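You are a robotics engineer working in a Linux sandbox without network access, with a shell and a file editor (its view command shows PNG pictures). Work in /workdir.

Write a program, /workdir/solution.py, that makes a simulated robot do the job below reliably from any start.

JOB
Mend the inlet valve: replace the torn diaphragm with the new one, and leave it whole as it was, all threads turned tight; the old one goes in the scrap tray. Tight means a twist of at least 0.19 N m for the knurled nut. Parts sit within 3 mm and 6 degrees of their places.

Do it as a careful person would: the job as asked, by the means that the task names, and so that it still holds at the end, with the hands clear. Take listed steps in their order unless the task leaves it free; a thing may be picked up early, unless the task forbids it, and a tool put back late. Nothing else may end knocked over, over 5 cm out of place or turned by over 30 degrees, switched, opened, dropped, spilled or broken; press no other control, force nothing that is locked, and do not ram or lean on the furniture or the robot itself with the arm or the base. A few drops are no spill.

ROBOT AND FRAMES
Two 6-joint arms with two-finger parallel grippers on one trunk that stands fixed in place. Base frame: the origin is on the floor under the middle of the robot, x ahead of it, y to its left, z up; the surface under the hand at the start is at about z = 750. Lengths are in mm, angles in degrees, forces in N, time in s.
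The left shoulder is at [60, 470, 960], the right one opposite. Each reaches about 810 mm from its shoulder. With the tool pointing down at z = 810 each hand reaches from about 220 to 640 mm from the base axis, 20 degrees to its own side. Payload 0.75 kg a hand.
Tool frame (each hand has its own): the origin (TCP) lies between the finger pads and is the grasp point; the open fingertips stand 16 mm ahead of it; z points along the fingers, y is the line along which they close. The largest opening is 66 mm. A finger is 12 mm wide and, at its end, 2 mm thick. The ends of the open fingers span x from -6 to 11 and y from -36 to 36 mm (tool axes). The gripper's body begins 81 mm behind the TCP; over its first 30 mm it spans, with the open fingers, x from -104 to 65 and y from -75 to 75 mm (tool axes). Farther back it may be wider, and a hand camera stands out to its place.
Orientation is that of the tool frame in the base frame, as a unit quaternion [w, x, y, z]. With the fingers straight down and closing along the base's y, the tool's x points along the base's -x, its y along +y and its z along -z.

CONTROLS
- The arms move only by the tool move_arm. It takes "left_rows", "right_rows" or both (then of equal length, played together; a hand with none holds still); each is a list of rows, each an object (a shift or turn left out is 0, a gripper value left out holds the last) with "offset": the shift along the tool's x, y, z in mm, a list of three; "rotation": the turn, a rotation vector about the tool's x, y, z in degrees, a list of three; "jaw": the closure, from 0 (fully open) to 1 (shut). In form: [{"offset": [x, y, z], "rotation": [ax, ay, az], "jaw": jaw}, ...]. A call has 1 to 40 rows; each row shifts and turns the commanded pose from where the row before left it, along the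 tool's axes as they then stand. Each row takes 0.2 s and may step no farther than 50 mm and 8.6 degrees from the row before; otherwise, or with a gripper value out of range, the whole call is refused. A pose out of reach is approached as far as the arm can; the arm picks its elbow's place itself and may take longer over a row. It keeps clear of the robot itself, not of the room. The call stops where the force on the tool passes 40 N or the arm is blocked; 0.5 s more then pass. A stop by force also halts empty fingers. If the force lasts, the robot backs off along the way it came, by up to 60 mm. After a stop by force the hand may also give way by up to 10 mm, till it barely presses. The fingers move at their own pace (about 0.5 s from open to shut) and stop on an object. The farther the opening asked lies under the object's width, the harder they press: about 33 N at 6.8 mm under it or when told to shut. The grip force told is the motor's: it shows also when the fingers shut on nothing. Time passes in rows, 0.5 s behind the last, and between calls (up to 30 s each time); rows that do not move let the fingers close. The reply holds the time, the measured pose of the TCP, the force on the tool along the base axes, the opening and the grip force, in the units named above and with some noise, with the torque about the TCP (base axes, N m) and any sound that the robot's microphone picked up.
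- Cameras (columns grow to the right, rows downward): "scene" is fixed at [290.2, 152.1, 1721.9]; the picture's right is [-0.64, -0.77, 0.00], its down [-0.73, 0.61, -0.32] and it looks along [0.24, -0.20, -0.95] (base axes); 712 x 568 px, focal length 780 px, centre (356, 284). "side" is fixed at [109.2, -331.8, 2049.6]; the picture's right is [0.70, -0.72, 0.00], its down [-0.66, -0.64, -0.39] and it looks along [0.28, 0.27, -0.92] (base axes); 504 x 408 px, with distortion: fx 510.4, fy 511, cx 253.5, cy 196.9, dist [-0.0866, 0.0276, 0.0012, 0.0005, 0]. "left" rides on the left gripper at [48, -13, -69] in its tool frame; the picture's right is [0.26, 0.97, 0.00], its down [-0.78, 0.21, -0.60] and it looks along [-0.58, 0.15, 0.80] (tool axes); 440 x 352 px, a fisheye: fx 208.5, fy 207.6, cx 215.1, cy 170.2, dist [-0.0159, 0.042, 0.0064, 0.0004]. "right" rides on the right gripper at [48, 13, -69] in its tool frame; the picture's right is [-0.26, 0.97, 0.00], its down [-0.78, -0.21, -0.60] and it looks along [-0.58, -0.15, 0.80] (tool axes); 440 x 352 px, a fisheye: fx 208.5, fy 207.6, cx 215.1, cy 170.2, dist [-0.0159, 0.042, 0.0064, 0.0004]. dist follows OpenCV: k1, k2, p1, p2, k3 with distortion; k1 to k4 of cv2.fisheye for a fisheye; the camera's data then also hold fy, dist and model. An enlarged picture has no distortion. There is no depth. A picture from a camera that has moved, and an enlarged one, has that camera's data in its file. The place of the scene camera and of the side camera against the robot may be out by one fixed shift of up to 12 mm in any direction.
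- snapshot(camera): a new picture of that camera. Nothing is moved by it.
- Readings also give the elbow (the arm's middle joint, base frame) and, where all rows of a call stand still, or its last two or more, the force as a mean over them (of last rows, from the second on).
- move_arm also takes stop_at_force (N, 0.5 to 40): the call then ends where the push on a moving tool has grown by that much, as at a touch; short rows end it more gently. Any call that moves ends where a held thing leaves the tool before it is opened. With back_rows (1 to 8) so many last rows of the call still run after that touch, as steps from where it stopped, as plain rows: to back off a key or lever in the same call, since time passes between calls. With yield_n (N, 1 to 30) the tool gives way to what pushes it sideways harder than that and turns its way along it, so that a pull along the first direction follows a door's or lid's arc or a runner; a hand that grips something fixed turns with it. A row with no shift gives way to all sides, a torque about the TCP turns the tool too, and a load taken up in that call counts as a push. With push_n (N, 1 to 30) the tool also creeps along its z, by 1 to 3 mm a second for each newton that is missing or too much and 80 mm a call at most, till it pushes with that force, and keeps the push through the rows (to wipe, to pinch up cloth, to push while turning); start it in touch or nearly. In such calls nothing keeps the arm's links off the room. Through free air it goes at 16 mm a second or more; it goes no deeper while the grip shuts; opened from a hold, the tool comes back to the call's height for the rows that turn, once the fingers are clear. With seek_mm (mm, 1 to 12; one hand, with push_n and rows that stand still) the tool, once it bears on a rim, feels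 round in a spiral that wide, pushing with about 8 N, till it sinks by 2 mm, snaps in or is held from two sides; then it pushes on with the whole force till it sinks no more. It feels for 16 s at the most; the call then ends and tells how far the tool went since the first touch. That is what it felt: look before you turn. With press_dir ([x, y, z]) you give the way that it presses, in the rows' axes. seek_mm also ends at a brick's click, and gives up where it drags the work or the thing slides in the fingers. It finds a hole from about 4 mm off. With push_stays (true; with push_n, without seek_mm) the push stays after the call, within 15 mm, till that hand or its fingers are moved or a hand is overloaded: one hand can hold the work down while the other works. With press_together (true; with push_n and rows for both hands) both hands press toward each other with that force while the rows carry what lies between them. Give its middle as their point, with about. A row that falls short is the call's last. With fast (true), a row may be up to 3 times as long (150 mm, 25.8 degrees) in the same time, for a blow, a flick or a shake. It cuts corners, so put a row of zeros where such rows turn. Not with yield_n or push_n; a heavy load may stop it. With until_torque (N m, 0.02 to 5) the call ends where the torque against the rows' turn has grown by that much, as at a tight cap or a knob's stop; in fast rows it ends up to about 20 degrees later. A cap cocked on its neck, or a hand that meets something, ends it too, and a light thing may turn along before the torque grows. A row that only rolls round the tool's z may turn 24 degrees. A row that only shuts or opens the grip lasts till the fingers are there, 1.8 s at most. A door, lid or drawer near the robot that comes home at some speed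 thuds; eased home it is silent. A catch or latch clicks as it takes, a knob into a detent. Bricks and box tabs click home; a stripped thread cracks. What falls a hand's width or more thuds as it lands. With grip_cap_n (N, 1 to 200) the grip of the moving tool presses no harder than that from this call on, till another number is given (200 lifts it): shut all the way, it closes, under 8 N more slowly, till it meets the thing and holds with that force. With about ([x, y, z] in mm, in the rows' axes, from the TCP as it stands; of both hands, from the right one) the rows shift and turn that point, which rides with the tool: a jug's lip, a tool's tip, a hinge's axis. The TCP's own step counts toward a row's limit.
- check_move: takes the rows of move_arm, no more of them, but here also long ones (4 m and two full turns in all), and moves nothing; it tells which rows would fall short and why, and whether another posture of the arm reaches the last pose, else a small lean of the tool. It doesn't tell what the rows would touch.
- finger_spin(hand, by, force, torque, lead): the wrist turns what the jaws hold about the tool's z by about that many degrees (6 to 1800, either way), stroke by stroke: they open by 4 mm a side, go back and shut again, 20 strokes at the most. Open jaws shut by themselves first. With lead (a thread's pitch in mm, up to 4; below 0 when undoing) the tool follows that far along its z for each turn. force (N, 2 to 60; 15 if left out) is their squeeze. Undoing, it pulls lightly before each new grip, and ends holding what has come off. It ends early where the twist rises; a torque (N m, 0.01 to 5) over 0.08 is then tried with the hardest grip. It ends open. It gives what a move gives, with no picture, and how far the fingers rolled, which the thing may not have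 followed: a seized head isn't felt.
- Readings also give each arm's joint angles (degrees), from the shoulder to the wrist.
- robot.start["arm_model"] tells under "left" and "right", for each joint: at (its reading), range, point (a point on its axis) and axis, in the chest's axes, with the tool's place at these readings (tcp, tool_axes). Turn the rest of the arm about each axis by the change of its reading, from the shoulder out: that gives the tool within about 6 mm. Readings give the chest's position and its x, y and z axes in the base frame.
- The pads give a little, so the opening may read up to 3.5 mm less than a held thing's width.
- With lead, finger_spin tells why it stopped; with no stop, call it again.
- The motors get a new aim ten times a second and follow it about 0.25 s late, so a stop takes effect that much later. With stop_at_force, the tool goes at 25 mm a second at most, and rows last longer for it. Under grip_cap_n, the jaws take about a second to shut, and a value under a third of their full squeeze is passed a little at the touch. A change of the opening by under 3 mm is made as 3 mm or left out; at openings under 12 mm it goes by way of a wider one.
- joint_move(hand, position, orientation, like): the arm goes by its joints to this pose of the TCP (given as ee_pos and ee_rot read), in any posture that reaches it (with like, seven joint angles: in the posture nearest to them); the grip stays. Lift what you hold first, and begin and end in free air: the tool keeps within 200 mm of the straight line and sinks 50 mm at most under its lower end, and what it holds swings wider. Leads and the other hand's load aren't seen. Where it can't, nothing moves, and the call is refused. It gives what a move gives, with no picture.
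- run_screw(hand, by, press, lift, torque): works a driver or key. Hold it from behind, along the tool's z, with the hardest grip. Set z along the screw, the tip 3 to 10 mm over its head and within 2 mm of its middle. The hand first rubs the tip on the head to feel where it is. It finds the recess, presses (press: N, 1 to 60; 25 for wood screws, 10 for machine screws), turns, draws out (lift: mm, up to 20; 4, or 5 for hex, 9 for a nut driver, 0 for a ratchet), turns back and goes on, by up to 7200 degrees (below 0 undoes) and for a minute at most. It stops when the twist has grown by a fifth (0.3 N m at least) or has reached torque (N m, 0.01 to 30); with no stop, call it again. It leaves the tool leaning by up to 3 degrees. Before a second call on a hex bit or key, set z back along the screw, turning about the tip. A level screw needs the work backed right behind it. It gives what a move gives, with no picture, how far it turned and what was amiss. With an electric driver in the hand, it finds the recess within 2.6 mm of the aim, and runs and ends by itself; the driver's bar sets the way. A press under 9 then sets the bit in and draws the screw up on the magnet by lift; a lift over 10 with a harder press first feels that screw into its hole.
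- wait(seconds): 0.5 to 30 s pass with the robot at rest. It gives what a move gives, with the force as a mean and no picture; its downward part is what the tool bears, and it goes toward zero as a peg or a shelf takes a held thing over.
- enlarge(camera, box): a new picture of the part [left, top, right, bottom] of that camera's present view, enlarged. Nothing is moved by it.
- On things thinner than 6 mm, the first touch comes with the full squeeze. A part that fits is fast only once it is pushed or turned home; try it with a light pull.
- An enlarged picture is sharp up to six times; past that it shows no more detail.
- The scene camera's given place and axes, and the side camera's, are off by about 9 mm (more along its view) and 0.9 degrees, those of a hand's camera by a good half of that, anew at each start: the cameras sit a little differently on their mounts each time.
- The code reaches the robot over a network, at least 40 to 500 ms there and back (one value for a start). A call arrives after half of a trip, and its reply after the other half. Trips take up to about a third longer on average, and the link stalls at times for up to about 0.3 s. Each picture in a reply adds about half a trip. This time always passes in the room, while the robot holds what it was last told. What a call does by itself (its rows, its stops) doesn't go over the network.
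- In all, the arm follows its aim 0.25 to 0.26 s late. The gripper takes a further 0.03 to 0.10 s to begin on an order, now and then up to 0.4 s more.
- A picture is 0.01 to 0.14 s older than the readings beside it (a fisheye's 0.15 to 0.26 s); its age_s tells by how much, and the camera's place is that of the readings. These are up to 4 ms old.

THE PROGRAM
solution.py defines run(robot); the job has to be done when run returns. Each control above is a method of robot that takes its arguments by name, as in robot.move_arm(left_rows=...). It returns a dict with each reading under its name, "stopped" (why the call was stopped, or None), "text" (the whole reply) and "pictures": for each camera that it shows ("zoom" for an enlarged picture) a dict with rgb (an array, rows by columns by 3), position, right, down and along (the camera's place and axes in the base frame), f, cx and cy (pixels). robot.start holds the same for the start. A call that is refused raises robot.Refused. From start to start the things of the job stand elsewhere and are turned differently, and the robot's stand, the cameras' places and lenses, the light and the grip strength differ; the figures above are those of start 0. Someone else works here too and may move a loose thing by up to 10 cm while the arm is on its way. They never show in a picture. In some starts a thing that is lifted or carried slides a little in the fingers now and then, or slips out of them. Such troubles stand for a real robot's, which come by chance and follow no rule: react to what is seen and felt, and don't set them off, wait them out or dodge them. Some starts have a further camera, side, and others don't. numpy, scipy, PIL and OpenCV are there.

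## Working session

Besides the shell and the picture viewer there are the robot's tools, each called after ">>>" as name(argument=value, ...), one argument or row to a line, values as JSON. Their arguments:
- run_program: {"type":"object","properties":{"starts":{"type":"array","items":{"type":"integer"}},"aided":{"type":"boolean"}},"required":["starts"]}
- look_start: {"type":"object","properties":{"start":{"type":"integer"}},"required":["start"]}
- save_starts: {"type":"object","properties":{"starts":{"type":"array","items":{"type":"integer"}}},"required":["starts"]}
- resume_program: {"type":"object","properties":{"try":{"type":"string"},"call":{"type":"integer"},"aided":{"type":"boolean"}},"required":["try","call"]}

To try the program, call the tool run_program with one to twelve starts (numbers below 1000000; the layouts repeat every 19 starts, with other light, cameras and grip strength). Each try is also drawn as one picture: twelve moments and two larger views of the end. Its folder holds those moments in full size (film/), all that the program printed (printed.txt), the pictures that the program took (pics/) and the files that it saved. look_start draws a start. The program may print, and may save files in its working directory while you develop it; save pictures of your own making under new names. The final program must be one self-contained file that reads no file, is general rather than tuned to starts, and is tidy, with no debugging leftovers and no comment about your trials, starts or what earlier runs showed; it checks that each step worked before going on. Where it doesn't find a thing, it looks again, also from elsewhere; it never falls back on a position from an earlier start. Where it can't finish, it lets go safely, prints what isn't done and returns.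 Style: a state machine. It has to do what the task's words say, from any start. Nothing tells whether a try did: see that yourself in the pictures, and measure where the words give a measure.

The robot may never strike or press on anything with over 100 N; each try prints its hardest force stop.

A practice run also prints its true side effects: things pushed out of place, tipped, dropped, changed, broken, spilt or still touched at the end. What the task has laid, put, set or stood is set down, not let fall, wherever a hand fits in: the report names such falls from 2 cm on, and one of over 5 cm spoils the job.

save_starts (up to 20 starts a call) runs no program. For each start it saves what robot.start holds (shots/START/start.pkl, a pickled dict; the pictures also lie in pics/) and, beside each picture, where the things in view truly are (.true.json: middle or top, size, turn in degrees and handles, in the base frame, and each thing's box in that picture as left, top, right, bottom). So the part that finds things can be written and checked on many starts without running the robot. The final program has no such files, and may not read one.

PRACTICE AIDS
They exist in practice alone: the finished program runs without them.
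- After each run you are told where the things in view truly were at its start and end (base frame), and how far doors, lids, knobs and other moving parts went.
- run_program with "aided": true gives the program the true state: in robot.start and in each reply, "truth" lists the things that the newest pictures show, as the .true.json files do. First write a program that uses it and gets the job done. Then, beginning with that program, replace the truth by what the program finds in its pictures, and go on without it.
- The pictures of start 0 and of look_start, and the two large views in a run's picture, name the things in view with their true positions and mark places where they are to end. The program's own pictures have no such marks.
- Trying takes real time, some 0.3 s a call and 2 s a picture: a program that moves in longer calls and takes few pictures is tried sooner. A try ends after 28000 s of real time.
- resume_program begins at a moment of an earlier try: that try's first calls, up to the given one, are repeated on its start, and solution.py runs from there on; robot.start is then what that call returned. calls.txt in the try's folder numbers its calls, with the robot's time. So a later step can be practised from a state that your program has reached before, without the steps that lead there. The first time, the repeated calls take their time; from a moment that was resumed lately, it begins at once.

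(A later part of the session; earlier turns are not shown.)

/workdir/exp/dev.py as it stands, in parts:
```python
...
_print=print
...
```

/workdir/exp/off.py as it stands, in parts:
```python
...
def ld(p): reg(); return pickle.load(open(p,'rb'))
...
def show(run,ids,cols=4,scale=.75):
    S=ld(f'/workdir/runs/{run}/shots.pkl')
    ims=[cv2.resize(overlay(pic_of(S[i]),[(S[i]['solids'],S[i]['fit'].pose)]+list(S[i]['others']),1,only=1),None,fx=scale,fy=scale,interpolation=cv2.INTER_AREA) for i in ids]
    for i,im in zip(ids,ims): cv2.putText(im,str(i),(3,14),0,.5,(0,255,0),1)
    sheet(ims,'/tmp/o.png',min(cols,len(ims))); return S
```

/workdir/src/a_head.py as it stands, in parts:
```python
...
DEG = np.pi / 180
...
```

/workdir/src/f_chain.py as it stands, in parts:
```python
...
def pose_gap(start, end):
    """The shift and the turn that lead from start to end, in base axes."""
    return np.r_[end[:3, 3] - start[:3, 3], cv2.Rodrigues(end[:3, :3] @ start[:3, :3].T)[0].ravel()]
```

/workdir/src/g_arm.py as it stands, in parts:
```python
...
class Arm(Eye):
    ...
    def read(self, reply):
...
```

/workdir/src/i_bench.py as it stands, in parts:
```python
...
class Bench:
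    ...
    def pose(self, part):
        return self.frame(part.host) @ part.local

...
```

```bash
cd /workdir && sed -n '311,317p' runs/038_start7/calls.txt | cut -c1-330; python3 - <<'E'
exec(open('/workdir/exp/off.py').read())
L=ld('runs/038_start7/log.pkl')
for l in L:
    if 309<=l[-1]<=319: _print(l[-1],l[7],(l[1]/DEG).round(1),(l[3]/DEG).round(1),l[5].round(),l[6].round(2))
S=show('038_start7',[78,80,82,57,59,61],3,.7)
for i in (76,78,80,82):
    _print([(t['name'][:5],t.get('centre'),t.get('yaw'),t.get('tilt')) for t in S[i]['truth'] if 'nut' in t['name'] or 'body' in t['name'] or 'yoke' in t['name']])
E
```

```text
311 449.9 s move_arm
312 453.4 s move_arm
313 454.8 s move_arm
314 455.8 s move_arm
315 456.6 s joint_move
316 465.2 s move_arm
317 466.8 s move_arm
310 2 [  48.6   49.2   45.5    3.2   85.2 -159.6] [  48.6   48.6   45.8    3.    84.8 -160.2] [ 18. -20.  -0.] [0.22 0.16 0.02]
311 1 [  48.6   48.6   45.8    3.    84.8 -160.2] [  48.6   48.6   45.8    3.    85.  -160.2] [ 5. -6. -0.] [-0.24 -0.14  0.02]
312 14 [  48.6   48.6   45.8    3.    85.  -160.2] [ 48.6  48.5  44.8   3.   85.4 159.8] [ 6. -5. -1.] [0.1  0.07 0.  ]
313 1 [ 48.6  48.5  44.8   3.   85.4 159.8] [ 48.6  48.5  44.8   3.1  85.4 159.9] [ 13. -14.   2.] [ 0.3   0.12 -0.01]
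314 2 [ 48.6  48.5  44.8   3.1  85.4 159.9] [ 48.6  48.3  40.2   3.1  90.1 160.1] [-4.  4. -7.] [-0.18 -0.29  0.  ]
317 45 [ 48.6  48.3  39.2   3.2  90.9 159.8] [  48.7   49.3   38.9    2.9   92.  -159.7] [ 7. -6.  4.] [0.14 0.17 0.04]
319 1 [  48.7   49.3   38.9    3.1   92.  -159.8] [  48.6   49.2   41.8    3.    88.9 -160.1] [ 20. -22.   1.] [ 0.25  0.1  -0.02]
[('inlet', [432.0, 78.0, 816.0], -95.0, 0), ('yoke ', [432.0, 78.0, 858.0], -95.0, 0), ('knurl', [531.0, 283.0, 766.0], 86.0, 0), ('knurl', [428.0, 40.0, 873.0], 59.0, 0)]
[('inlet', [432.0, 78.0, 816.0], -95.0, 0), ('yoke ', [432.0, 78.0, 858.0], -95.0, 0), ('knurl', [531.0, 283.0, 766.0], 86.0, 0), ('knurl', [428.0, 40.0, 874.0], 17.0, 0)]
[('inlet', [431.0, 78.0, 816.0], -96.0, 0), ('yoke ', [432.0, 78.0, 858.0], -96.0, 0), ('knurl', [531.0, 283.0, 766.0], 86.0, 0), ('knurl', [428.0, 40.0, 875.0], -24.0, 0)]
[('inlet', [431.0, 78.0, 816.0], -96.0, 0), ('yoke ', [431.0, 78.0, 858.0], -95.0, 0), ('knurl', [531.0, 283.0, 766.0], 86.0, 0), ('knurl', [-60.0, -1517.0, 12.0], -96.0, 89)]
```

View /tmp/o.png

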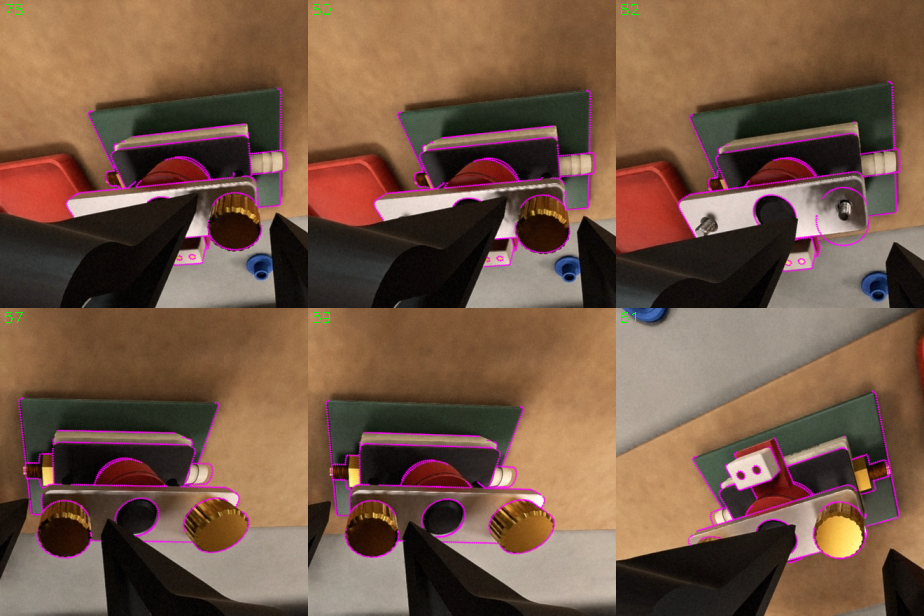

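```bash
cd /workdir && python3 - <<'E'
exec(open('/workdir/exp/off.py').read())
for run in ('038_start7','038_start4','038_start0'):
    L=ld(f'runs/{run}/log.pkl'); job=ld(glob.glob(f'runs/{run}/s*_take_off_nuts.pkl')[0]); ch=job.worker.arm.chain
    _print(run, (job.worker.arm.sag/DEG).round(2),(job.worker.arm.friction/DEG).round(2)); k=0
    for l in L:
        if l[7]==14 and l[1][5]<-2.6 and k<16:
            k+=1; _print(l[-1],'moved',pose_gap(ch.pose(l[1]),ch.pose(l[3]))[:3].round(1),'dq',((l[3]-l[1])/DEG)[:5].round(1),'load',((l[2]-l[1])/DEG)[:5].round(1),'F',l[5].round())
E
```

```text
038_start7 [ 0.01 -1.09 -1.04  0.06  0.04 -0.04] [0.14 0.75 0.49 0.11 0.24 0.15]
181 moved [-0.4 -0.2  0.8] dq [-0.  -0.3  0.4  0.1 -0.4] load [-0.1 -2.2 -0.   0.1 -0.4] F [10. -9.  0.]
187 moved [0.1 0.2 0.8] dq [ 0.  -0.  -0.1 -0.2  0.1] load [ 0.1 -1.7 -0.1 -0.1 -0.1] F [11. -9.  0.]
192 moved [-0.2 -0.1  0.7] dq [ 0.  -0.  -0.1  0.   0.1] load [ 0.1 -1.7 -0.   0.1 -0.2] F [11. -8.  2.]
199 moved [-0.2 -0.2  0.9] dq [ 0.  -0.4  0.5  0.  -0.6] load [ 0.2 -1.7  0.4  0.1 -0.6] F [10. -8.  1.]
206 moved [ 0.1 -0.3  0.3] dq [ 0.  -0.  -0.1 -0.  -0. ] load [-0.1 -0.5 -0.4 -0.1 -0.3] F [ 6. -5.  8.]
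212 moved [0.5 0.7 0.6] dq [-0.1 -0.3  0.5  0.  -0.5] load [ 0.  -2.1  0.   0.1 -0.2] F [ 13. -12.  -0.]
219 moved [-0.2 -0.5  0.7] dq [ 0.   0.1 -0.2  0.1  0.3] load [-0.2 -0.6 -0.6  0.2 -0.1] F [-2.  2.  1.]
226 moved [-0.3  0.2  0.1] dq [-0.1 -0.2  0.4  0.2 -0.4] load [-0.2 -1.8  0.3  0.1 -0.3] F [ 8. -7. -0.]
267 moved [0.2 0.1 0.6] dq [-0.  -0.2  0.2  0.  -0.2] load [ 0.1 -0.4 -0.3  0.  -0.1] F [-4.  5.  6.]
276 moved [-0.7 -0.4  0.7] dq [ 0.  -0.1  0.   0.2  0. ] load [ 0.1 -0.8 -0.8  0.1 -0.1] F [-12.  15.  -0.]
281 moved [-1.1 -1.9  0.6] dq [ 0.2  0.  -0.2  0.  -0. ] load [ 0.2 -0.8 -0.8 -0.   0.1] F [ 2. -4.  5.]
287 moved [ 0.  -0.1  1. ] dq [ 0.  -0.  -0.1 -0.   0.1] load [ 0.  -0.9 -0.3 -0.1  0.1] F [ 5. -5.  4.]
295 moved [-0.5 -0.7  0.6] dq [ 0.   0.1 -0.3  0.2  0.2] load [-0.1 -0.8 -0.8  0.   0.3] F [-0. -1.  2.]
300 moved [-0.4 -0.3  0.7] dq [ 0.   0.1 -0.3  0.1  0.3] load [-0.1 -0.8 -1.  -0.   0.4] F [-10.  12.   0.]
306 moved [ 0.3 -1.4  1.8] dq [ 0.   0.2 -0.7  0.1  0.3] load [-0.  -0.9 -0.9  0.1  0.3] F [  8. -10.   2.]
312 moved [ 2.2 -1.6  6. ] dq [-0.1 -0.  -1.1  0.   0.4] load [ 0.  -1.6 -1.4 -0.   0.4] F [ 6. -5. -1.]
038_start4 [-0.02 -0.48 -0.73  0.06  0.1   0.01] [0.09 0.62 0.5  0.11 0.22 0.1 ]
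114 moved [0.8 1.2 0.3] dq [-0.   0.  -0.1  0.1 -0.3] load [ 0.  -1.8 -0.5  0.2 -0.2] F [11. 14. -1.]
121 moved [0.2 0.1 0.3] dq [ 0. -0.  0. -0. -0.] load [ 0.  -2.  -0.5  0.2 -0. ] F [ 0.  1. -5.]
128 moved [ 0.7 -1.6  0.2] dq [-0.1 -0.   0.  -0.   0.2] load [-0.1 -1.6 -0.5  0.   0.2] F [ 1.  1. -2.]
138 moved [-0.2  0.1 -1.7] dq [ 0.   0.   0.3  0.  -0.4] load [ 0.2 -0.7  0.2  0.  -0.6] F [2. 3. 3.]
143 moved [-2.  -1.1 -3.1] dq [ 0.1 -0.   0.6  0.1 -0.2] load [ 0.2 -0.9  0.1  0.1 -0.3] F [-8. -9. -2.]
154 moved [0.4 0.2 1.8] dq [-0.   0.  -0.4 -0.   0.4] load [ 0.1 -1.  -0.5 -0.  -0. ] F [-0. -1.  2.]
161 moved [ 0.3 -0.6 -0.5] dq [-0.  -0.   0.1 -0.  -0.1] load [-0.  -1.1  0.  -0.  -0.4] F [2. 2. 1.]
172 moved [-0.7  0.1 -2.7] dq [ 0.1  0.1  0.4 -0.  -0.4] load [ 0.1 -1.1 -0.1  0.1 -0.1] F [7. 8. 2.]
212 moved [-0.4  0.2 -0.6] dq [ 0.  -0.   0.1  0.1 -0.2] load [ 0.  -0.4 -0.2  0.1 -0.2] F [-4. -5.  2.]
219 moved [1.1 0.6 0.5] dq [-0.  -0.1  0.1 -0.  -0.4] load [-0.1 -2.  -0.3  0.1 -0.3] F [10. 10. -4.]
227 moved [-0.9 -0.4 -1.1] dq [0.  0.  0.2 0.1 0. ] load [ 0.1 -1.7 -0.5  0.1  0.2] F [ 4.  4. -4.]
236 moved [-0.2 -0.3 -2.6] dq [-0.   0.1  0.3  0.  -0.4] load [-0.  -0.4 -0.4  0.  -0.1] F [-2. -2.  1.]
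242 moved [ 0.3 -0.2  0.3] dq [-0. -0. -0.  0. -0.] load [ 0.  -1.9 -0.6 -0.  -0. ] F [ 1.  2. -5.]
248 moved [-1.4 -0.9 -2.4] dq [ 0.1  0.2  0.1 -0.   0.3] load [ 0.2 -0.2 -0.4 -0.   0.2] F [-10.  -9.  -1.]
259 moved [ 0.1 -0.5  1.9] dq [-0.  -0.  -0.3 -0.1  0.6] load [-0.  -1.5 -0.8 -0.1  0.4] F [ 2.  3. -3.]
265 moved [ 0.2 -0.1 -1.6] dq [-0.   0.2  0.   0.  -0.1] load [ 0.1 -0.3 -0.5  0.  -0.1] F [-2. -3. -0.]
038_start0 [-0.02 -1.45 -0.28  0.04  0.01 -0.03] [0.14 0.55 0.38 0.21 0.12 0.17]
159 moved [0.3 0.1 1.4] dq [-0.  -0.  -0.2  0.1  0.1] load [-0.  -2.  -0.3  0.1 -0.2] F [10.  7. -2.]
168 moved [1.1 0.7 1.4] dq [ 0.   0.  -0.3 -0.1 -0. ] load [-0.  -0.7 -0.5 -0.1 -0.2] F [-1. -1.  1.]
175 moved [ 0.4  1.1 -0.1] dq [-0.  -0.   0.1  0.2 -0.4] load [ 0.  -1.6  0.   0.2 -0.6] F [9. 5. 0.]
180 moved [-0.4  0.2 -0.9] dq [-0.   0.   0.1  0.2 -0.1] load [ 0.  -1.4 -0.1  0.1 -0.1] F [ 7.  6. -0.]
186 moved [ 0.8 -0.  -2.1] dq [-0.1 -0.1  0.6  0.2 -0.8] load [-0.2 -1.2 -0.   0.2 -0.6] F [12.  8.  1.]
197 moved [ 0.3 -0.1 -0. ] dq [-0.  -0.   0.  -0.  -0.1] load [ 0.  -0.8 -0.4 -0.  -0. ] F [4. 3. 2.]
205 moved [-0.1 -0.5 -1.8] dq [ 0.   0.3 -0.3 -0.2  0.3] load [-0.1 -0.6 -0.1 -0.1 -0.2] F [-16. -14.  -1.]
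216 moved [ 0.4 -0.2 -0.7] dq [ 0.  -0.   0.2 -0.1 -0.2] load [-0.  -0.9  0.2 -0.1 -0.4] F [3. 1. 1.]
266 moved [ 0.6  0.4 -0.8] dq [ 0.   0.1  0.  -0.1 -0.3] load [ 0.  -0.5 -0.3 -0.  -0.4] F [-5. -4.  2.]
272 moved [-0.1 -0.2  0. ] dq [ 0.   0.  -0.1 -0.   0.1] load [ 0.  -1.6 -0.6  0.   0.2] F [ 2.  1. -4.]
277 moved [ 0.3  0.5 -0.1] dq [-0.   0.  -0.   0.1 -0.2] load [ 0.  -1.6 -0.4  0.1 -0.2] F [ 5.  3. -4.]
282 moved [-0.1  0.3  0.1] dq [ 0.  0. -0. -0. -0.] load [ 0.1 -1.6 -0.4  0.  -0.1] F [ 1.  0. -4.]
287 moved [-0.1  0.2  0. ] dq [ 0.1  0.  -0.  -0.1 -0. ] load [ 0.1 -1.5 -0.4  0.  -0.1] F [-2. -1. -4.]
292 moved [-0.1  0.3  0.1] dq [ 0.  -0.   0.  -0.  -0.1] load [ 0.1 -1.5 -0.4  0.  -0. ] F [ 8.  4. -1.]
298 moved [0.2 0.9 0.5] dq [ 0.1  0.  -0.2 -0.   0. ] load [ 0.1 -1.3 -0.7  0.2 -0.1] F [-6. -4. -3.]
307 moved [ 0.1  1.  -0.3] dq [ 0.1  0.   0.  -0.  -0.2] load [ 0.2 -1.3 -0.7  0.  -0. ] F [ 5.  4. -1.]
```

```bash
cd /workdir && awk '($1>=515 && $1<=548) || $1>=800' runs/038_start4/trace.txt | grep -v "height\|jaw" | cut -c1-100 | awk '/roll/{printf "%s/%s ", $3,$7; next}{print}'
```

```text
 517   see#126 r valve 0.96 n150 [ 0.4 -0.2 -0.9 -0.1 -0.2 -0.1]
 519   settle [-1.  -0.8  1.3]
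 520   see#127 r valve 0.96 n157 [-0.1 -0.   0.1 -0.1 -0.2  0. ]
 521   see#128 r coil@hand 0.79 n260 [ 0.1  0.4  0.5  0.6 -0.1 -0. ]
 524   poise [-0.1 -0.1] up 4.3 elbow 67
 526   dip lag -1.3 F -1.0
 531   sink left 2.6 [1.9 1.2] F 7.2
 535   see#129 r valve 0.60 n240 [ 0.6 -0.1 -0.4  1.   0.3  0.1]
 535   see#130 r valve 0.59 n236 [ 0.6  0.  -0.4  1.1  0.4  0. ]
 535 PRINT build_up: the valve is not where it was
 535 RECOVER None
 543   see#131 r valve 0.71 n198 [-0.7 -0.4 -1.4  1.2  0.7  0.3]
 543 === STATE build_up t 757
 543 PICK right coil t 757
 547   see#132 r valve 0.70 n279 [-0.4  1.4 -1.4  0.8  0.3 -0.4]
 547   see#133 r valve 0.71 n283 [-0.4  1.5 -1.3  0.9  0.3 -0.5]
19/0.35  801   felt 0.28
 801 TWIST right knurled nut t 1095
 805   see#194 r valve 0.75 n304 [-0.9 -0.2  0.  -0.1  0.2 -0. ]
 805   see#195 r knurled nut 0.40 n20 [ 0.   0.1  1.  -0.   0.  -0. ]
 806   settle [0.3 0.5 0.8]
 807   settle [ 0.5 -0.2  0.7]
-44/0.26 -37/0.27 -30/0.39  812   felt 0.33
 812 TWIST right knurled nut t 1108
 816   see#196 r valve 0.71 n595 [ 0.3  0.5 -0.2  0.1 -0.1  0.1]
 816   see#197 r knurled nut 0.42 n23 [ 0.1  0.1  1.1 -0.   0.   0. ]
 817   settle [-1.1 -1.1  0.3]
 818   settle [ 0.1 -0.1 -0.2]
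-44/0.36  821   felt 0.18
 821 === STATE scrap_old t 1118
 824 PICK left torn diaphragm t 1125
 828   see#198 l torn diaphragm 0.78 n254 [ 0.2 -0.1 -2.  -0.3  0.5 -0. ]
 830   see#199 l torn diaphragm 0.77 n278 [-0.  -0.1  0.5 -0.  -0.   0. ]
 832   settle [ 0.7 -0.3  0.6]
 836   see#200 l torn diaphragm@hand 0.37 n138 [-0.7 -0.   0.   0.  -0.3 -0. ]
 836   see#201 l torn diaphragm@hand 0.40 n148 [-0.9  0.3 -1.4 -3.   4.8 -0. ]
 836 SET_DOWN left torn diaphragm t 1141
 840   see#202 l scrap tray 0.90 n119 [ 1.4  0.6  0.8 -0.6  0.7  0.3]
 842   see#203 l torn diaphragm@hand 0.25 n93 [ 0.8 -1.1 -0.7  0.4 -0.8 -0.1]
 842   see#204 l torn diaphragm@hand 0.33 n109 [ 2.9  1.5 -4.3  3.8 -6.9  0. ]
 843   settle [ 1.1 -0.5  0.6]
 845   sink left 3.8 [ 0.7 -0.7] F 7.6
 849   see#205 l torn diaphragm 0.66 n284 [-0.8 -1.3  0.6 -0.2  0.3  0. ]
 849 === STATE put_back t 1158
 852 DRAG [395. -97. 759.] [ 424. -100.  760.]
 855   settle [-0.9  0.4  0.1]
 856   see#206 r valve 0.76 n329 [-1.   0.   0.2 -0.2 -0.1 -0.3]
 857   settle [ 0.2 -0.4 -0. ]
 858   see#207 r valve 0.70 n337 [ 0.4  0.7  0.3 -0.1 -0.  -0. ]
 858   see#208 r valve 0.70 n334 [ 0.4  0.7  0.3 -0.1 -0.1 -0. ]
 859   settle [-0.9  1.  -0.2]
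 860   see#209 r valve 0.70 n277 [ 0.3  0.4  0.3 -0.1  0.2 -0. ]
 861   settle [-0.2  0.4 -0.6]
 863   shove [10. -1.  2.] [ 406.6 -136.4  802.8] [-11.  -0.   3.] yaw -74.0
 864   shove [12. -1.  4.] [ 407.  -136.7  802.7] [-8.  3.  4.] yaw -74.7
 865   shove [14. -1.  6.] [ 407.1 -137.1  802.7] [-13.   0.   1.] yaw -75.0
 866   shove [17. -1.  8.] [ 407.2 -137.2  802.7] [-17.  -1.   0.] yaw -75.0
 867   shove [19. -1.  9.] [ 451.9 -178.1  804.8] [-4. -5. -7.] yaw -87.8
 868   shove [-2.  3.  7.] [ 451.3 -178.6  803.5] [12.  1. -5.] yaw -88.2
 869   shove [-4.  5.  5.] [ 450.5 -178.7  803.3] [ 3. -6. -7.] yaw -88.8
 870   shove [-5.  7.  4.] [ 450.4 -178.5  803.1] [ 9. -4. -3.] yaw -88.8
 871   shove [-6.  9.  3.] [ 450.4 -178.3  803. ] [15. -3. -1.] yaw -88.8
 872   shove [-7. 11.  3.] [ 450.3 -178.1  802.9] [  6. -11.  -4.] yaw -88.8
 873   shove [-9. 13.  3.] [ 450.2 -177.8  802.7] [ 13. -11.  -2.] yaw -88.8
 874   shove [-10.  15.   2.] [ 450.3 -177.5  802.6] [ 17. -11.  -2.] yaw -88.8
 875   shove [-11.  16.   2.] [ 449.8 -179.   802.9] [-7. -8. -1.] yaw -89.2
 876   shove [-13.  19.   3.] [ 449.7 -178.7  802.9] [-1. -5. -1.] yaw -89.1
 877   shove [-14.  21.   3.] [ 449.7 -178.5  802.9] [-0. -8. -2.] yaw -89.2
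 878   shove [-15.  23.   3.] [ 449.5 -178.3  802.5] [ -4. -15.  -1.] yaw -89.4
 879   shove [-16.  25.   4.] [ 449.3 -178.   802.5] [ -5. -16.  -2.] yaw -89.4
 880   shove [-16.  25.   4.] [ 449.3 -177.9  802.5] [ -3. -15.  -2.] yaw -89.4
 881   shove [-16.  25.   4.] [ 449.2 -177.9  802.5] [ -2. -14.  -2.] yaw -89.4
 882   shove [-16.  25.   4.] [ 449.1 -177.6  802.7] [ -4. -15.  -2.] yaw -89.4
 883   shove [-17.  25.   4.] [ 449.1 -177.5  802.7] [ -2. -16.  -3.] yaw -89.5
 884   shove [-17.  25.   3.] [ 449.  -177.5  802.7] [ -3. -16.  -1.] yaw -89.5
 885   shove [-17.  25.   3.] [ 449.  -177.4  802.7] [ -3. -15.  -2.] yaw -89.5
 886   shove [-17.  25.   3.] [ 449.  -177.3  802.7] [ -3. -14.  -2.] yaw -89.4
 887   shove [-17.  25.   3.] [ 448.9 -177.3  802.7] [ -3. -14.  -2.] yaw -89.4
 888   shove [-17.  25.   3.] [ 448.8 -177.2  802.7] [ -4. -15.  -0.] yaw -89.4
 889   shove [-17.  25.   4.] [ 448.9 -177.1  802.7] [ -5. -17.  -2.] yaw -89.5
 890   shove [-17.  25.   4.] [ 448.9 -177.3  802.6] [ -6. -17.  -1.] yaw -89.4
 891   shove [-16.  25.   4.] [ 448.8 -177.2  802.6] [ -7. -17.  -2.] yaw -89.4
 892   shove [-16.  25.   5.] [ 448.8 -177.1  802.6] [ -1. -14.  -1.] yaw -89.5
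 893   shove [-16.  25.   5.] [ 448.7 -177.   802.6] [ -0. -13.  -1.] yaw -89.5
 894   shove [-16.  25.   5.] [ 448.7 -176.9  802.6] [  2. -13.  -1.] yaw -89.5
 895   shove [-16.  25.   6.] [ 448.6 -176.8  802.6] [ -4. -16.  -3.] yaw -89.5
 896   shove [-16.  25.   5.] [ 448.4 -176.7  802.7] [ -0. -14.  -1.] yaw -89.5
 897   shove [-16.  25.   6.] [ 448.3 -176.6  802.7] [ -6. -17.  -3.] yaw -89.5
 898   shove [-16.  25.   5.] [ 448.3 -176.5  802.7] [ -6. -16.  -2.] yaw -89.6
 899   shove [-16.  25.   5.] [ 448.2 -176.4  802.7] [ -1. -13.  -3.] yaw -89.6
 900   shove [-16.  25.   5.] [ 448.1 -176.3  802.7] [ -1. -14.  -3.] yaw -89.6
 901   shove [-16.  25.   5.] [ 448.  -176.2  802.7] [ -1. -14.  -2.] yaw -89.6
 902   shove [-16.  25.   5.] [ 448.  -175.9  802.6] [ -0. -14.  -2.] yaw -89.6
 903   shove [-16.  25.   5.] [ 447.9 -175.8  802.6] [ -1. -14.  -2.] yaw -89.6
 904   shove [-16.  25.   5.] [ 447.9 -175.7  802.6] [ -1. -13.  -2.] yaw -89.6
 905   shove [-17.  25.   5.] [ 447.8 -175.6  802.6] [  4. -10.  -2.] yaw -89.6
 906   shove [-16.  25.   5.] [ 447.8 -175.5  802.6] [  3. -11.  -2.] yaw -89.6
 907   shove [-17.  25.   5.] [ 447.7 -175.4  802.6] [  4. -11.  -2.] yaw -89.6
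 908   shove [-16.  25.   5.] [ 447.7 -175.4  802.6] [  4. -10.  -2.] yaw -89.6
 909   shove [-16.  25.   5.] [ 447.7 -175.5  802.6] [  5. -11.  -2.] yaw -89.6
 910   shove [-16.  25.   5.] [ 447.7 -175.4  802.6] [  3. -10.  -3.] yaw -89.6
 911   shove [-17.  25.   5.] [ 447.6 -175.3  802.6] [  3. -11.  -3.] yaw -89.6
 912   shove [-16.  25.   4.] [ 447.6 -175.3  802.6] [ 8. -8. -3.] yaw -89.6
 913   shove [-16.  25.   4.] [ 447.6 -175.2  802.6] [ 8. -8. -2.] yaw -89.6
 914   shove [-17.  25.   4.] [ 447.6 -175.2  802.6] [ 7. -8. -1.] yaw -89.6
 915   shove [-17.  25.   5.] [ 447.5 -175.1  802.6] [  4. -10.  -1.] yaw -89.6
 916   shove [-16.  25.   5.] [ 447.5 -175.1  802.6] [  3. -10.  -1.] yaw -89.6
 917   shove [-16.  25.   5.] [ 447.5 -175.1  802.6] [  4. -10.  -2.] yaw -89.6
 918   shove [-17.  25.   5.] [ 447.4 -175.   802.6] [  4. -11.  -1.] yaw -89.6
 919   shove [-17.  25.   6.] [ 447.4 -175.   802.6] [  3. -11.  -3.] yaw -89.6
 920   shove [-17.  25.   5.] [ 447.5 -174.7  802.6] [  4. -11.  -2.] yaw -89.6
 921   shove [-17.  25.   6.] [ 447.4 -174.8  802.5] [ -0. -14.  -2.] yaw -89.6
 922   shove [-17.  25.   5.] [ 447.4 -174.6  802.6] [ -0. -14.  -2.] yaw -89.6
 923   shove [-17.  25.   5.] [ 447.3 -174.6  802.6] [ -1. -14.  -3.] yaw -89.6
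 924   shove [-17.  25.   5.] [ 447.3 -174.5  802.6] [ -1. -15.  -2.] yaw -89.6
 925   shove [-17.  25.   5.] [ 447.3 -174.5  802.6] [ -1. -14.  -1.] yaw -89.6
 926   shove [-17.  25.   5.] [ 447.2 -174.4  802.6] [ -2. -15.  -3.] yaw -89.6
 927   shove [-17.  25.   5.] [ 447.2 -174.4  802.6] [  4. -10.  -1.] yaw -89.6
 928   shove [-17.  25.   5.] [ 447.2 -174.3  802.6] [  3. -10.  -1.] yaw -89.6
 929   shove [-17.  25.   6.] [ 447.1 -174.2  802.6] [  4. -11.  -2.] yaw -89.6
 930   shove [-17.  25.   6.] [ 447.1 -174.2  802.6] [  4. -11.  -3.] yaw -89.6
 931   shove [-17.  25.   5.] [ 447.  -174.2  802.6] [  4. -11.  -1.] yaw -89.5
 932   shove [-16.  25.   5.] [ 447.  -174.2  802.6] [  4. -10.  -1.] yaw -89.5
 937   see#210 r valve 0.87 n26 [-2.1  5.8  0.3  0.  -0.   6. ]
 937 PRINT put_back: the valve is not where it was
 937 RECOVER None
 938 PRINT recovering: row 1 steps farther than a row can; nothing moved
 938 === STATE put_back t 1252
 938 DRAG [ 448. -139.  760.] [ 424. -100.  760.]
 944   settle [  6.5 -10.2  -0.3]
 945   see#211 r valve 0.78 n308 [ 2.2  4.4 -0.1 -0.   0.1  6.1]
 948   settle [ 4.8 -6.7 -0.5]
 949   see#212 r valve 0.70 n308 [-0.5  0.9  0.3 -0.2 -0.1  0.1]
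 949   see#213 r valve 0.70 n310 [-0.5  0.9  0.3 -0.2 -0.1  0.2]
 952   settle [ 2.2 -5.2 -0.7]
 953   see#214 r valve 0.64 n247 [ 0.3  0.2  0.2  0.   0.1 -0.1]
 953   see#215 r valve 0.64 n246 [ 0.3  0.3  0.2  0.   0.1 -0.1]
 957   settle [ 1.7 -3.7 -0.2]
 959   shove [-6.  8.  2.] [ 455.8 -176.7  802.9] [17. -3.  1.] yaw -83.7
 960   shove [-7.  9.  3.] [ 455.6 -176.4  802.9] [19. -5. -0.] yaw -83.9
 961   shove [-8. 11.  4.] [ 455.2 -176.   803.1] [20. -7.  0.] yaw -83.9
 962   shove [-10.  13.   5.] [ 455.  -175.7  803.2] [21. -8. -1.] yaw -83.9
 963   STOP stopped in row 2 (right hand): the arm was blocked; the commanded pose is now the measur
 963   shove [-11.  14.   5.] [ 454.4 -177.1  803.6] [-5. -3. -1.] yaw -84.1
 968   see#216 r valve 0.75 n318 [-0.8 -1.7  0.4  0.   0.4 -0.1]
 968   dragged [40.8 27.1 -0.9  0.2 -0.   4.4]
 968 === STATE inspect t 1287
 972   see#217 r valve 0.76 n366 [ 2.  -0.9 -0.6  0.  -0.2 -0. ]
 972   see#218 r knurled nut 0.46 n23 [ 0.   0.1  0.9 -0.   0.   0. ]
 972   see#219 r knurled nut 0.60 n31 [ 0.   0.2  3.5 -0.   0.   0. ]
 972 PRINT Not done: a nut stands high over its seat.
```

```bash
cd /workdir && python3 - <<'E'
exec(open('/workdir/exp/off.py').read())
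L=ld('runs/038_start4/log.pkl'); job=ld(glob.glob(f'runs/038_start4/s*_take_off_nuts.pkl')[0]); ch=job.worker.arm.chain
for l in L:
    if 862<=l[-1]<=880 or 931<=l[-1]<=945 or 958<=l[-1]<=964: _print(l[-1],l[7],'q',(l[3]/DEG).round(1),'lead',((l[4]-l[3])/DEG).round(1),pose_gap(ch.pose(l[3]),ch.pose(l[4]))[:3].round(),l[5].round())
L=ld('runs/038_start7/log.pkl'); job=ld(glob.glob(f'runs/038_start7/s*_take_off_nuts.pkl')[0]); ch=job.worker.arm.chain
for l in L:
    if 155<=l[-1]<=167: _print(l[-1],l[7],'q',(l[3]/DEG).round(1),'lead',((l[4]-l[3])/DEG).round(1),pose_gap(ch.pose(l[3]),ch.pose(l[4]))[:3].round(),l[5].round())
E
sed -n '864,870p' runs/038_start4/calls.txt; grep -A28 "^ *[0-9]* DRAG" runs/038_start0/trace.txt | grep "shove\|DRAG\|dragged"
```

```text
862 1 q [ 39.4  34.4  92.4  17.3  44.8 -74.3] lead [ 0.3 -0.4 -0.1  0.1 -0.3  0.3] [-0.  4.  4.] [-7. -6.  4.]
863 7 q [ 39.3  34.3  92.6  17.3  44.7 -74.2] lead [-3.3 -0.9 -0.9 -0.6 -1.4  5.1] [ 31. -15.  13.] [-11.  -0.   3.]
864 2 q [ 39.3  34.2  92.6  17.1  44.6 -73.4] lead [-4.  -1.3 -1.  -0.4 -1.6  4.8] [ 37. -19.  17.] [-8.  3.  4.]
865 2 q [ 39.3  34.2  92.7  17.   44.6 -73.2] lead [-4.7 -1.5 -1.4 -0.6 -1.8  5.9] [ 43. -22.  20.] [-13.   0.   1.]
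866 2 q [ 39.3  34.2  92.7  17.   44.6 -73.1] lead [-5.4 -1.6 -1.5 -0.7 -2.   6.6] [ 49. -26.  23.] [-17.  -1.   0.]
867 2 q [ 32.8  34.2  92.1  15.5  43.  -65.9] lead [ 0.4 -1.8 -1.2  0.7 -0.5  0. ] [ 9. 11. 23.] [-4. -5. -7.]
868 3 q [ 32.9  34.2  92.4  15.4  42.7 -65.4] lead [ 1.9 -1.8 -0.6  0.6 -0.2  0.4] [-3. 19. 19.] [12.  1. -5.]
869 2 q [ 32.9  34.2  92.4  15.3  42.9 -64.8] lead [ 2.9 -1.6 -0.4  0.7 -0.5 -0.5] [-9. 26. 17.] [ 3. -6. -7.]
870 2 q [ 32.9  34.3  92.4  15.3  42.9 -64.7] lead [ 3.7 -1.4 -0.4  0.9 -0.1 -0.8] [-16.  31.  15.] [ 9. -4. -3.]
871 2 q [ 33.   34.3  92.3  15.3  42.9 -64.6] lead [ 4.7 -1.4 -0.3  1.1 -0.1 -1.1] [-22.  37.  14.] [15. -3. -1.]
872 2 q [ 33.   34.3  92.3  15.3  42.9 -64.6] lead [ 5.6 -1.4 -0.4  1.3  0.  -1.4] [-28.  44.  15.] [  6. -11.  -4.]
873 2 q [ 33.   34.4  92.3  15.3  42.9 -64.6] lead [ 6.5 -1.3 -0.3  1.5  0.  -1.7] [-35.  50.  14.] [ 13. -11.  -2.]
874 2 q [ 33.1  34.4  92.2  15.2  42.9 -64.5] lead [ 7.4 -1.3 -0.2  1.8  0.1 -2. ] [-41.  55.  13.] [ 17. -11.  -2.]
875 2 q [ 32.9  34.3  92.4  15.2  43.1 -64.3] lead [ 8.5 -1.1 -0.4  1.9 -0.1 -2.4] [-47.  63.  13.] [-7. -8. -1.]
876 2 q [ 33.   34.3  92.3  15.2  43.1 -64.3] lead [ 9.5 -1.3 -0.4  2.3  0.2 -2.8] [-55.  70.  14.] [-1. -5. -1.]
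877 2 q [ 33.   34.3  92.3  15.2  43.1 -64.2] lead [10.4 -1.3 -0.4  2.5  0.3 -3.1] [-61.  76.  14.] [-0. -8. -2.]
878 2 q [ 33.   34.4  92.2  15.2  43.2 -64. ] lead [11.4 -1.4 -0.3  2.7  0.2 -3.6] [-67.  81.  15.] [ -4. -15.  -1.]
879 2 q [ 33.1  34.4  92.1  15.1  43.4 -63.8] lead [12.2 -1.3 -0.4  3.1  0.2 -4.1] [-74.  87.  15.] [ -5. -16.  -2.]
880 1 q [ 33.1  34.4  92.1  15.1  43.4 -63.8] lead [12.4 -1.3 -0.5  3.1  0.4 -3.9] [-75.  88.  15.] [ -3. -15.  -2.]
931 1 q [ 33.6  34.5  92.   15.   43.5 -63.1] lead [12.4 -1.4 -0.7  3.1  0.4 -4. ] [-75.  88.  17.] [  4. -11.  -1.]
932 1 q [ 33.6  34.5  92.   15.   43.5 -63.1] lead [12.4 -1.4 -0.7  3.1  0.4 -4. ] [-75.  89.  17.] [  4. -10.  -1.]
933 15 q [ 33.1  34.1  92.6  15.3  43.2 -63.3] lead [ 0.6 -0.6 -0.9 -0.3  0.2  0.2] [ 3.  7. 10.] [-17.   8.   5.]
934 1 q [ 26.2  34.1  92.6  13.2  43.4 -61.2] lead [ 7.5 -0.7 -0.9  1.8  0.  -1.8] [-31.  62.  11.] [-10.   0.   1.]
935 11 q [ 18.1  30.6  93.6  10.8  47.  -58.9] lead [ 7.2 -1.9 -0.8  1.7  0.2 -1.7] [-20.  63.  21.] [ 6.  2. -7.]
936 5 q [ 10.4  23.3  92.    8.5  56.1 -56.5] lead [ 7.1 -1.6 -1.1  1.6  0.1 -1.7] [-11.  63.  20.] [ 3.  1. -7.]
939 4 q [  4.9  20.4  89.4   6.8  61.7 -54.1] lead [ 6.9 -1.2 -1.5  1.6  0.1 -1.6] [-4. 63. 19.] [ 2.  2. -7.]
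941 8 q [ 31.9  20.8  90.2  14.4  58.5 -62.3] lead [ 0.3 -1.8 -0.   0.3 -0.3 -0. ] [ 0.  4. 16.] [13.  8. -2.]
942 5 q [ 31.8  22.6  92.5  14.9  54.4 -63.5] lead [ 0.2 -0.5  0.1  0.  -0.6  0. ] [1. 2. 4.] [-2. -2.  4.]
943 2 q [ 31.8  22.6  92.6  14.7  54.1 -63.2] lead [-0.2 -1.9  0.2  0.  -0.3  0. ] [ 2. -0. 15.] [ 7.  5. -3.]
944 1 q [ 31.6  22.5  92.7  14.7  54.1 -63.2] lead [-0.1 -1.9  0.2 -0.1 -0.3  0.1] [ 2. -0. 15.] [12.  7. -2.]
958 1 q [ 32.1  35.5  90.   16.7  45.2 -71.1] lead [-0.1 -1.8 -0.1  0.2  0.  -0.5] [ 4.  3. 16.] [10.  6. -1.]
959 8 q [ 32.5  35.3  90.5  16.2  44.3 -70.5] lead [ 4.7 -1.4 -0.1  1.4 -0.1  1.5] [-24.  38.  14.] [17. -3.  1.]
960 2 q [ 32.8  35.1  90.7  15.5  43.9 -69.6] lead [ 5.5 -1.7  0.1  1.7 -0.5  0.9] [-28.  44.  16.] [19. -5. -0.]
961 2 q [ 32.9  35.   91.   15.5  43.4 -69.5] lead [ 6.6 -1.6 -0.1  1.2 -0.4  1.6] [-34.  50.  16.] [20. -7.  0.]
962 2 q [ 33.   34.9  91.1  15.2  43.3 -69.2] lead [ 7.4 -1.8  0.1  1.6 -0.6  1.1] [-39.  56.  17.] [21. -8. -1.]
963 2 q [ 33.   34.6  91.5  15.   43.1 -68.9] lead [0. 0. 0. 0. 0. 0.] [0. 0. 0.] [-5. -3. -1.]
964 2 q [ 33.   34.6  91.4  15.   43.1 -68.9] lead [ 0.5 -1.  -0.4  0.1 -0.  -0.1] [ 2.  7. 11.] [-5. -4. -5.]
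155 1 q [ 38.2  42.7  76.   17.9  52.2 -61.4] lead [ 0.2 -1.1  1.2 -0.7  1.2 -3.6] [-7.  4.  4.] [ 24. -21.  -0.]
156 1 q [ 38.2  42.5  76.3  17.9  52.  -61.6] lead [ 0.3 -1.   1.  -0.7  1.4 -3.8] [-8.  4.  3.] [ 24. -22.  -0.]
157 1 q [ 38.1  42.2  76.7  17.9  52.8 -64.8] lead [ 0.4 -0.9  1.1 -0.8  0.6 -0.9] [-6.  3.  2.] [ 16. -13.  -0.]
158 2 q [ 38.1  42.1  77.   17.9  52.7 -64.7] lead [ 0.  -1.5  1.9 -1.2  0.5 -1.3] [-6.  8.  3.] [ 23. -22.   0.]
159 1 q [ 38.1  41.9  77.4  17.8  52.5 -64.5] lead [-0.  -1.4  1.8 -1.2  0.7 -1.8] [-6.  8.  3.] [ 18. -16.   0.]
160 1 q [ 38.2  41.4  78.2  17.5  52.2 -64.2] lead [-0.2 -1.2  1.6 -1.   0.8 -2. ] [-5.  9.  2.] [ 24. -21.  -0.]
161 1 q [ 38.2  41.   79.1  17.4  51.9 -64.1] lead [ 0.  -1.2  1.4 -1.2  1.  -2. ] [-6.  7.  3.] [ 23. -22.   0.]
162 1 q [ 38.3  40.7  79.6  17.   51.8 -63.9] lead [ 0.  -1.5  1.8 -0.9  0.8 -2.2] [-7.  8.  4.] [ 24. -20.  -1.]
163 1 q [ 38.3  40.2  80.5  16.8  51.6 -63.9] lead [ 0.1 -1.3  1.3 -1.   1.  -1.9] [-6.  6.  4.] [ 23. -20.   0.]
164 1 q [ 38.3  39.3  82.1  16.6  51.4 -65.5] lead [ 0.3 -1.   0.6 -1.   1.  -0.3] [-4.  2.  5.] [ 17. -14.  -0.]
165 2 q [ 38.3  38.6  83.4  16.3  51.2 -66.8] lead [-0.6 -1.2  0.7 -1.   0.8 -0.2] [2. 8. 7.] [ 15. -16.  -0.]
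166 2 q [ 38.3  38.7  83.2  16.2  51.5 -66.7] lead [-0.  -0.8 -0.5  0.1 -0.2 -0.1] [ 4. -3. 10.] [-13.   9.   0.]
167 1 q [ 38.3  38.7  83.1  16.2  51.6 -66.8] lead [-0.  -0.8 -0.4  0.1 -0.3  0. ] [ 4. -3.  9.] [-7.  5.  1.]
864 1180.7 s move_arm
865 1181.7 s move_arm
866 1182.7 s move_arm
867 1184.0 s move_arm
868 1185.2 s move_arm
869 1186.3 s move_arm
870 1187.3 s move_arm
 103 DRAG [ 537. -123.  760.] [ 497. -163.  760.]
 115   shove [-7. -7.  2.] [ 523.8 -159.6  804.8] [-2.  2. -0.] yaw -110.0
 116   shove [-9. -9.  3.] [ 523.7 -159.7  804.8] [15. 13.  2.] yaw -110.0
 117   shove [-10. -10.   4.] [ 523.6 -159.7  804.9] [17. 15.  0.] yaw -110.0
 118   shove [-12. -12.   5.] [ 523.5 -159.7  804.9] [13. 12. -0.] yaw -110.0
 119   shove [-14. -14.   6.] [ 523.5 -159.8  805. ] [22. 19. -0.] yaw -110.0
 120   shove [-15. -15.   7.] [ 523.2 -160.1  805.2] [18. 17.  0.] yaw -110.0
 121   shove [-17. -17.   7.] [ 523.1 -160.2  805.2] [25. 22.  1.] yaw -109.9
 122   shove [-18. -19.   8.] [ 522.2 -161.5  805.1] [16. 16. -0.] yaw -109.1
 123   shove [-19. -20.   9.] [ 520.8 -163.1  805. ] [25. 22.  1.] yaw -108.9
 124   shove [-20. -21.  10.] [ 519.8 -164.6  805.3] [22. 21. -1.] yaw -108.5
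 125   shove [-21. -21.  11.] [ 518.2 -166.6  805. ] [23. 20.  0.] yaw -108.2
 126   shove [-21. -21.  12.] [ 516.3 -169.   805.3] [22. 21. -0.] yaw -108.3
 127   shove [-21. -21.  12.] [ 513.9 -172.1  805.2] [24. 21.  0.] yaw -108.4
 128   shove [-22. -21.  12.] [ 512.2 -174.5  805. ] [24. 21.  0.] yaw -107.8
 129   shove [-22. -20.  12.] [ 510.  -176.6  805. ] [24. 20. -0.] yaw -107.7
 130   shove [-22. -20.  12.] [ 508.2 -178.8  805. ] [25. 20.  0.] yaw -107.6
 131   shove [-22. -20.  12.] [ 506.3 -180.8  805.1] [25. 20. -0.] yaw -107.5
 132   shove [-23. -20.  12.] [ 504.2 -183.   805.2] [25. 20.  0.] yaw -107.3
 133   shove [-23. -19.  12.] [ 501.8 -185.3  805. ] [25. 18. -1.] yaw -107.5
 134   shove [-23. -19.  12.] [ 499.5 -187.8  805.1] [26. 19. -0.] yaw -107.5
 866 DRAG [ 489. -160.  760.] [ 537. -123.  760.]
 878   shove [8. 6. 2.] [ 480.8 -197.7  802.8] [-10. -10.   3.] yaw -103.1
 879   shove [10.  7.  4.] [ 481.  -197.6  802.7] [-12. -11.   6.] yaw -103.3
 880   shove [12.  9.  7.] [ 481.1 -197.4  802.7] [-21. -16.  -1.] yaw -103.4
 881   shove [13. 10.  7.] [ 481.3 -197.   802.7] [-20. -17.   1.] yaw -103.4
 882   shove [15. 12.  9.] [ 485.3 -188.2  805.5] [-10.  -6.  -8.] yaw -107.7
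 883   shove [13.  9.  6.] [ 486.8 -185.2  805.5] [-20. -13.  -4.] yaw -110.2
 884   shove [14. 10.  5.] [ 490.4 -182.6  805.7] [-20. -14.  -5.] yaw -110.5
 885   shove [14.  9.  4.] [ 492.2 -182.5  805.7] [-22. -16.  -3.] yaw -109.7
 886   shove [15. 10.  4.] [ 494.6 -180.5  805.1] [-20. -14.  -4.] yaw -110.0
 887   shove [15. 11.  3.] [ 496.8 -178.7  804.8] [-22. -16.  -3.] yaw -109.9
 888   shove [16. 11.  3.] [ 499.3 -177.   804. ] [-22. -16.  -2.] yaw -110.1
 889   shove [16. 11.  3.] [ 501.6 -175.9  804. ] [-19. -14.  -2.] yaw -109.9
 890   shove [17. 12.  2.] [ 505.2 -172.9  803.3] [-22. -15.  -5.] yaw -110.9
 891   shove [17. 12.  1.] [ 507.4 -172.6  803.4] [-25. -18.  -0.] yaw -109.9
 892   shove [17. 13.  2.] [ 510.2 -169.   803.2] [-19. -14.  -5.] yaw -112.0
 893   shove [17. 13.  1.] [ 513.5 -168.8  803.2] [-23. -18.   0.] yaw -110.5
 894   shove [17. 15.  1.] [ 515.7 -165.   803. ] [-21. -15.  -3.] yaw -111.6
 895   shove [19. 11.  1.] [ 519.9 -162.5  803. ] [-25. -14.  -3.] yaw -111.3
```

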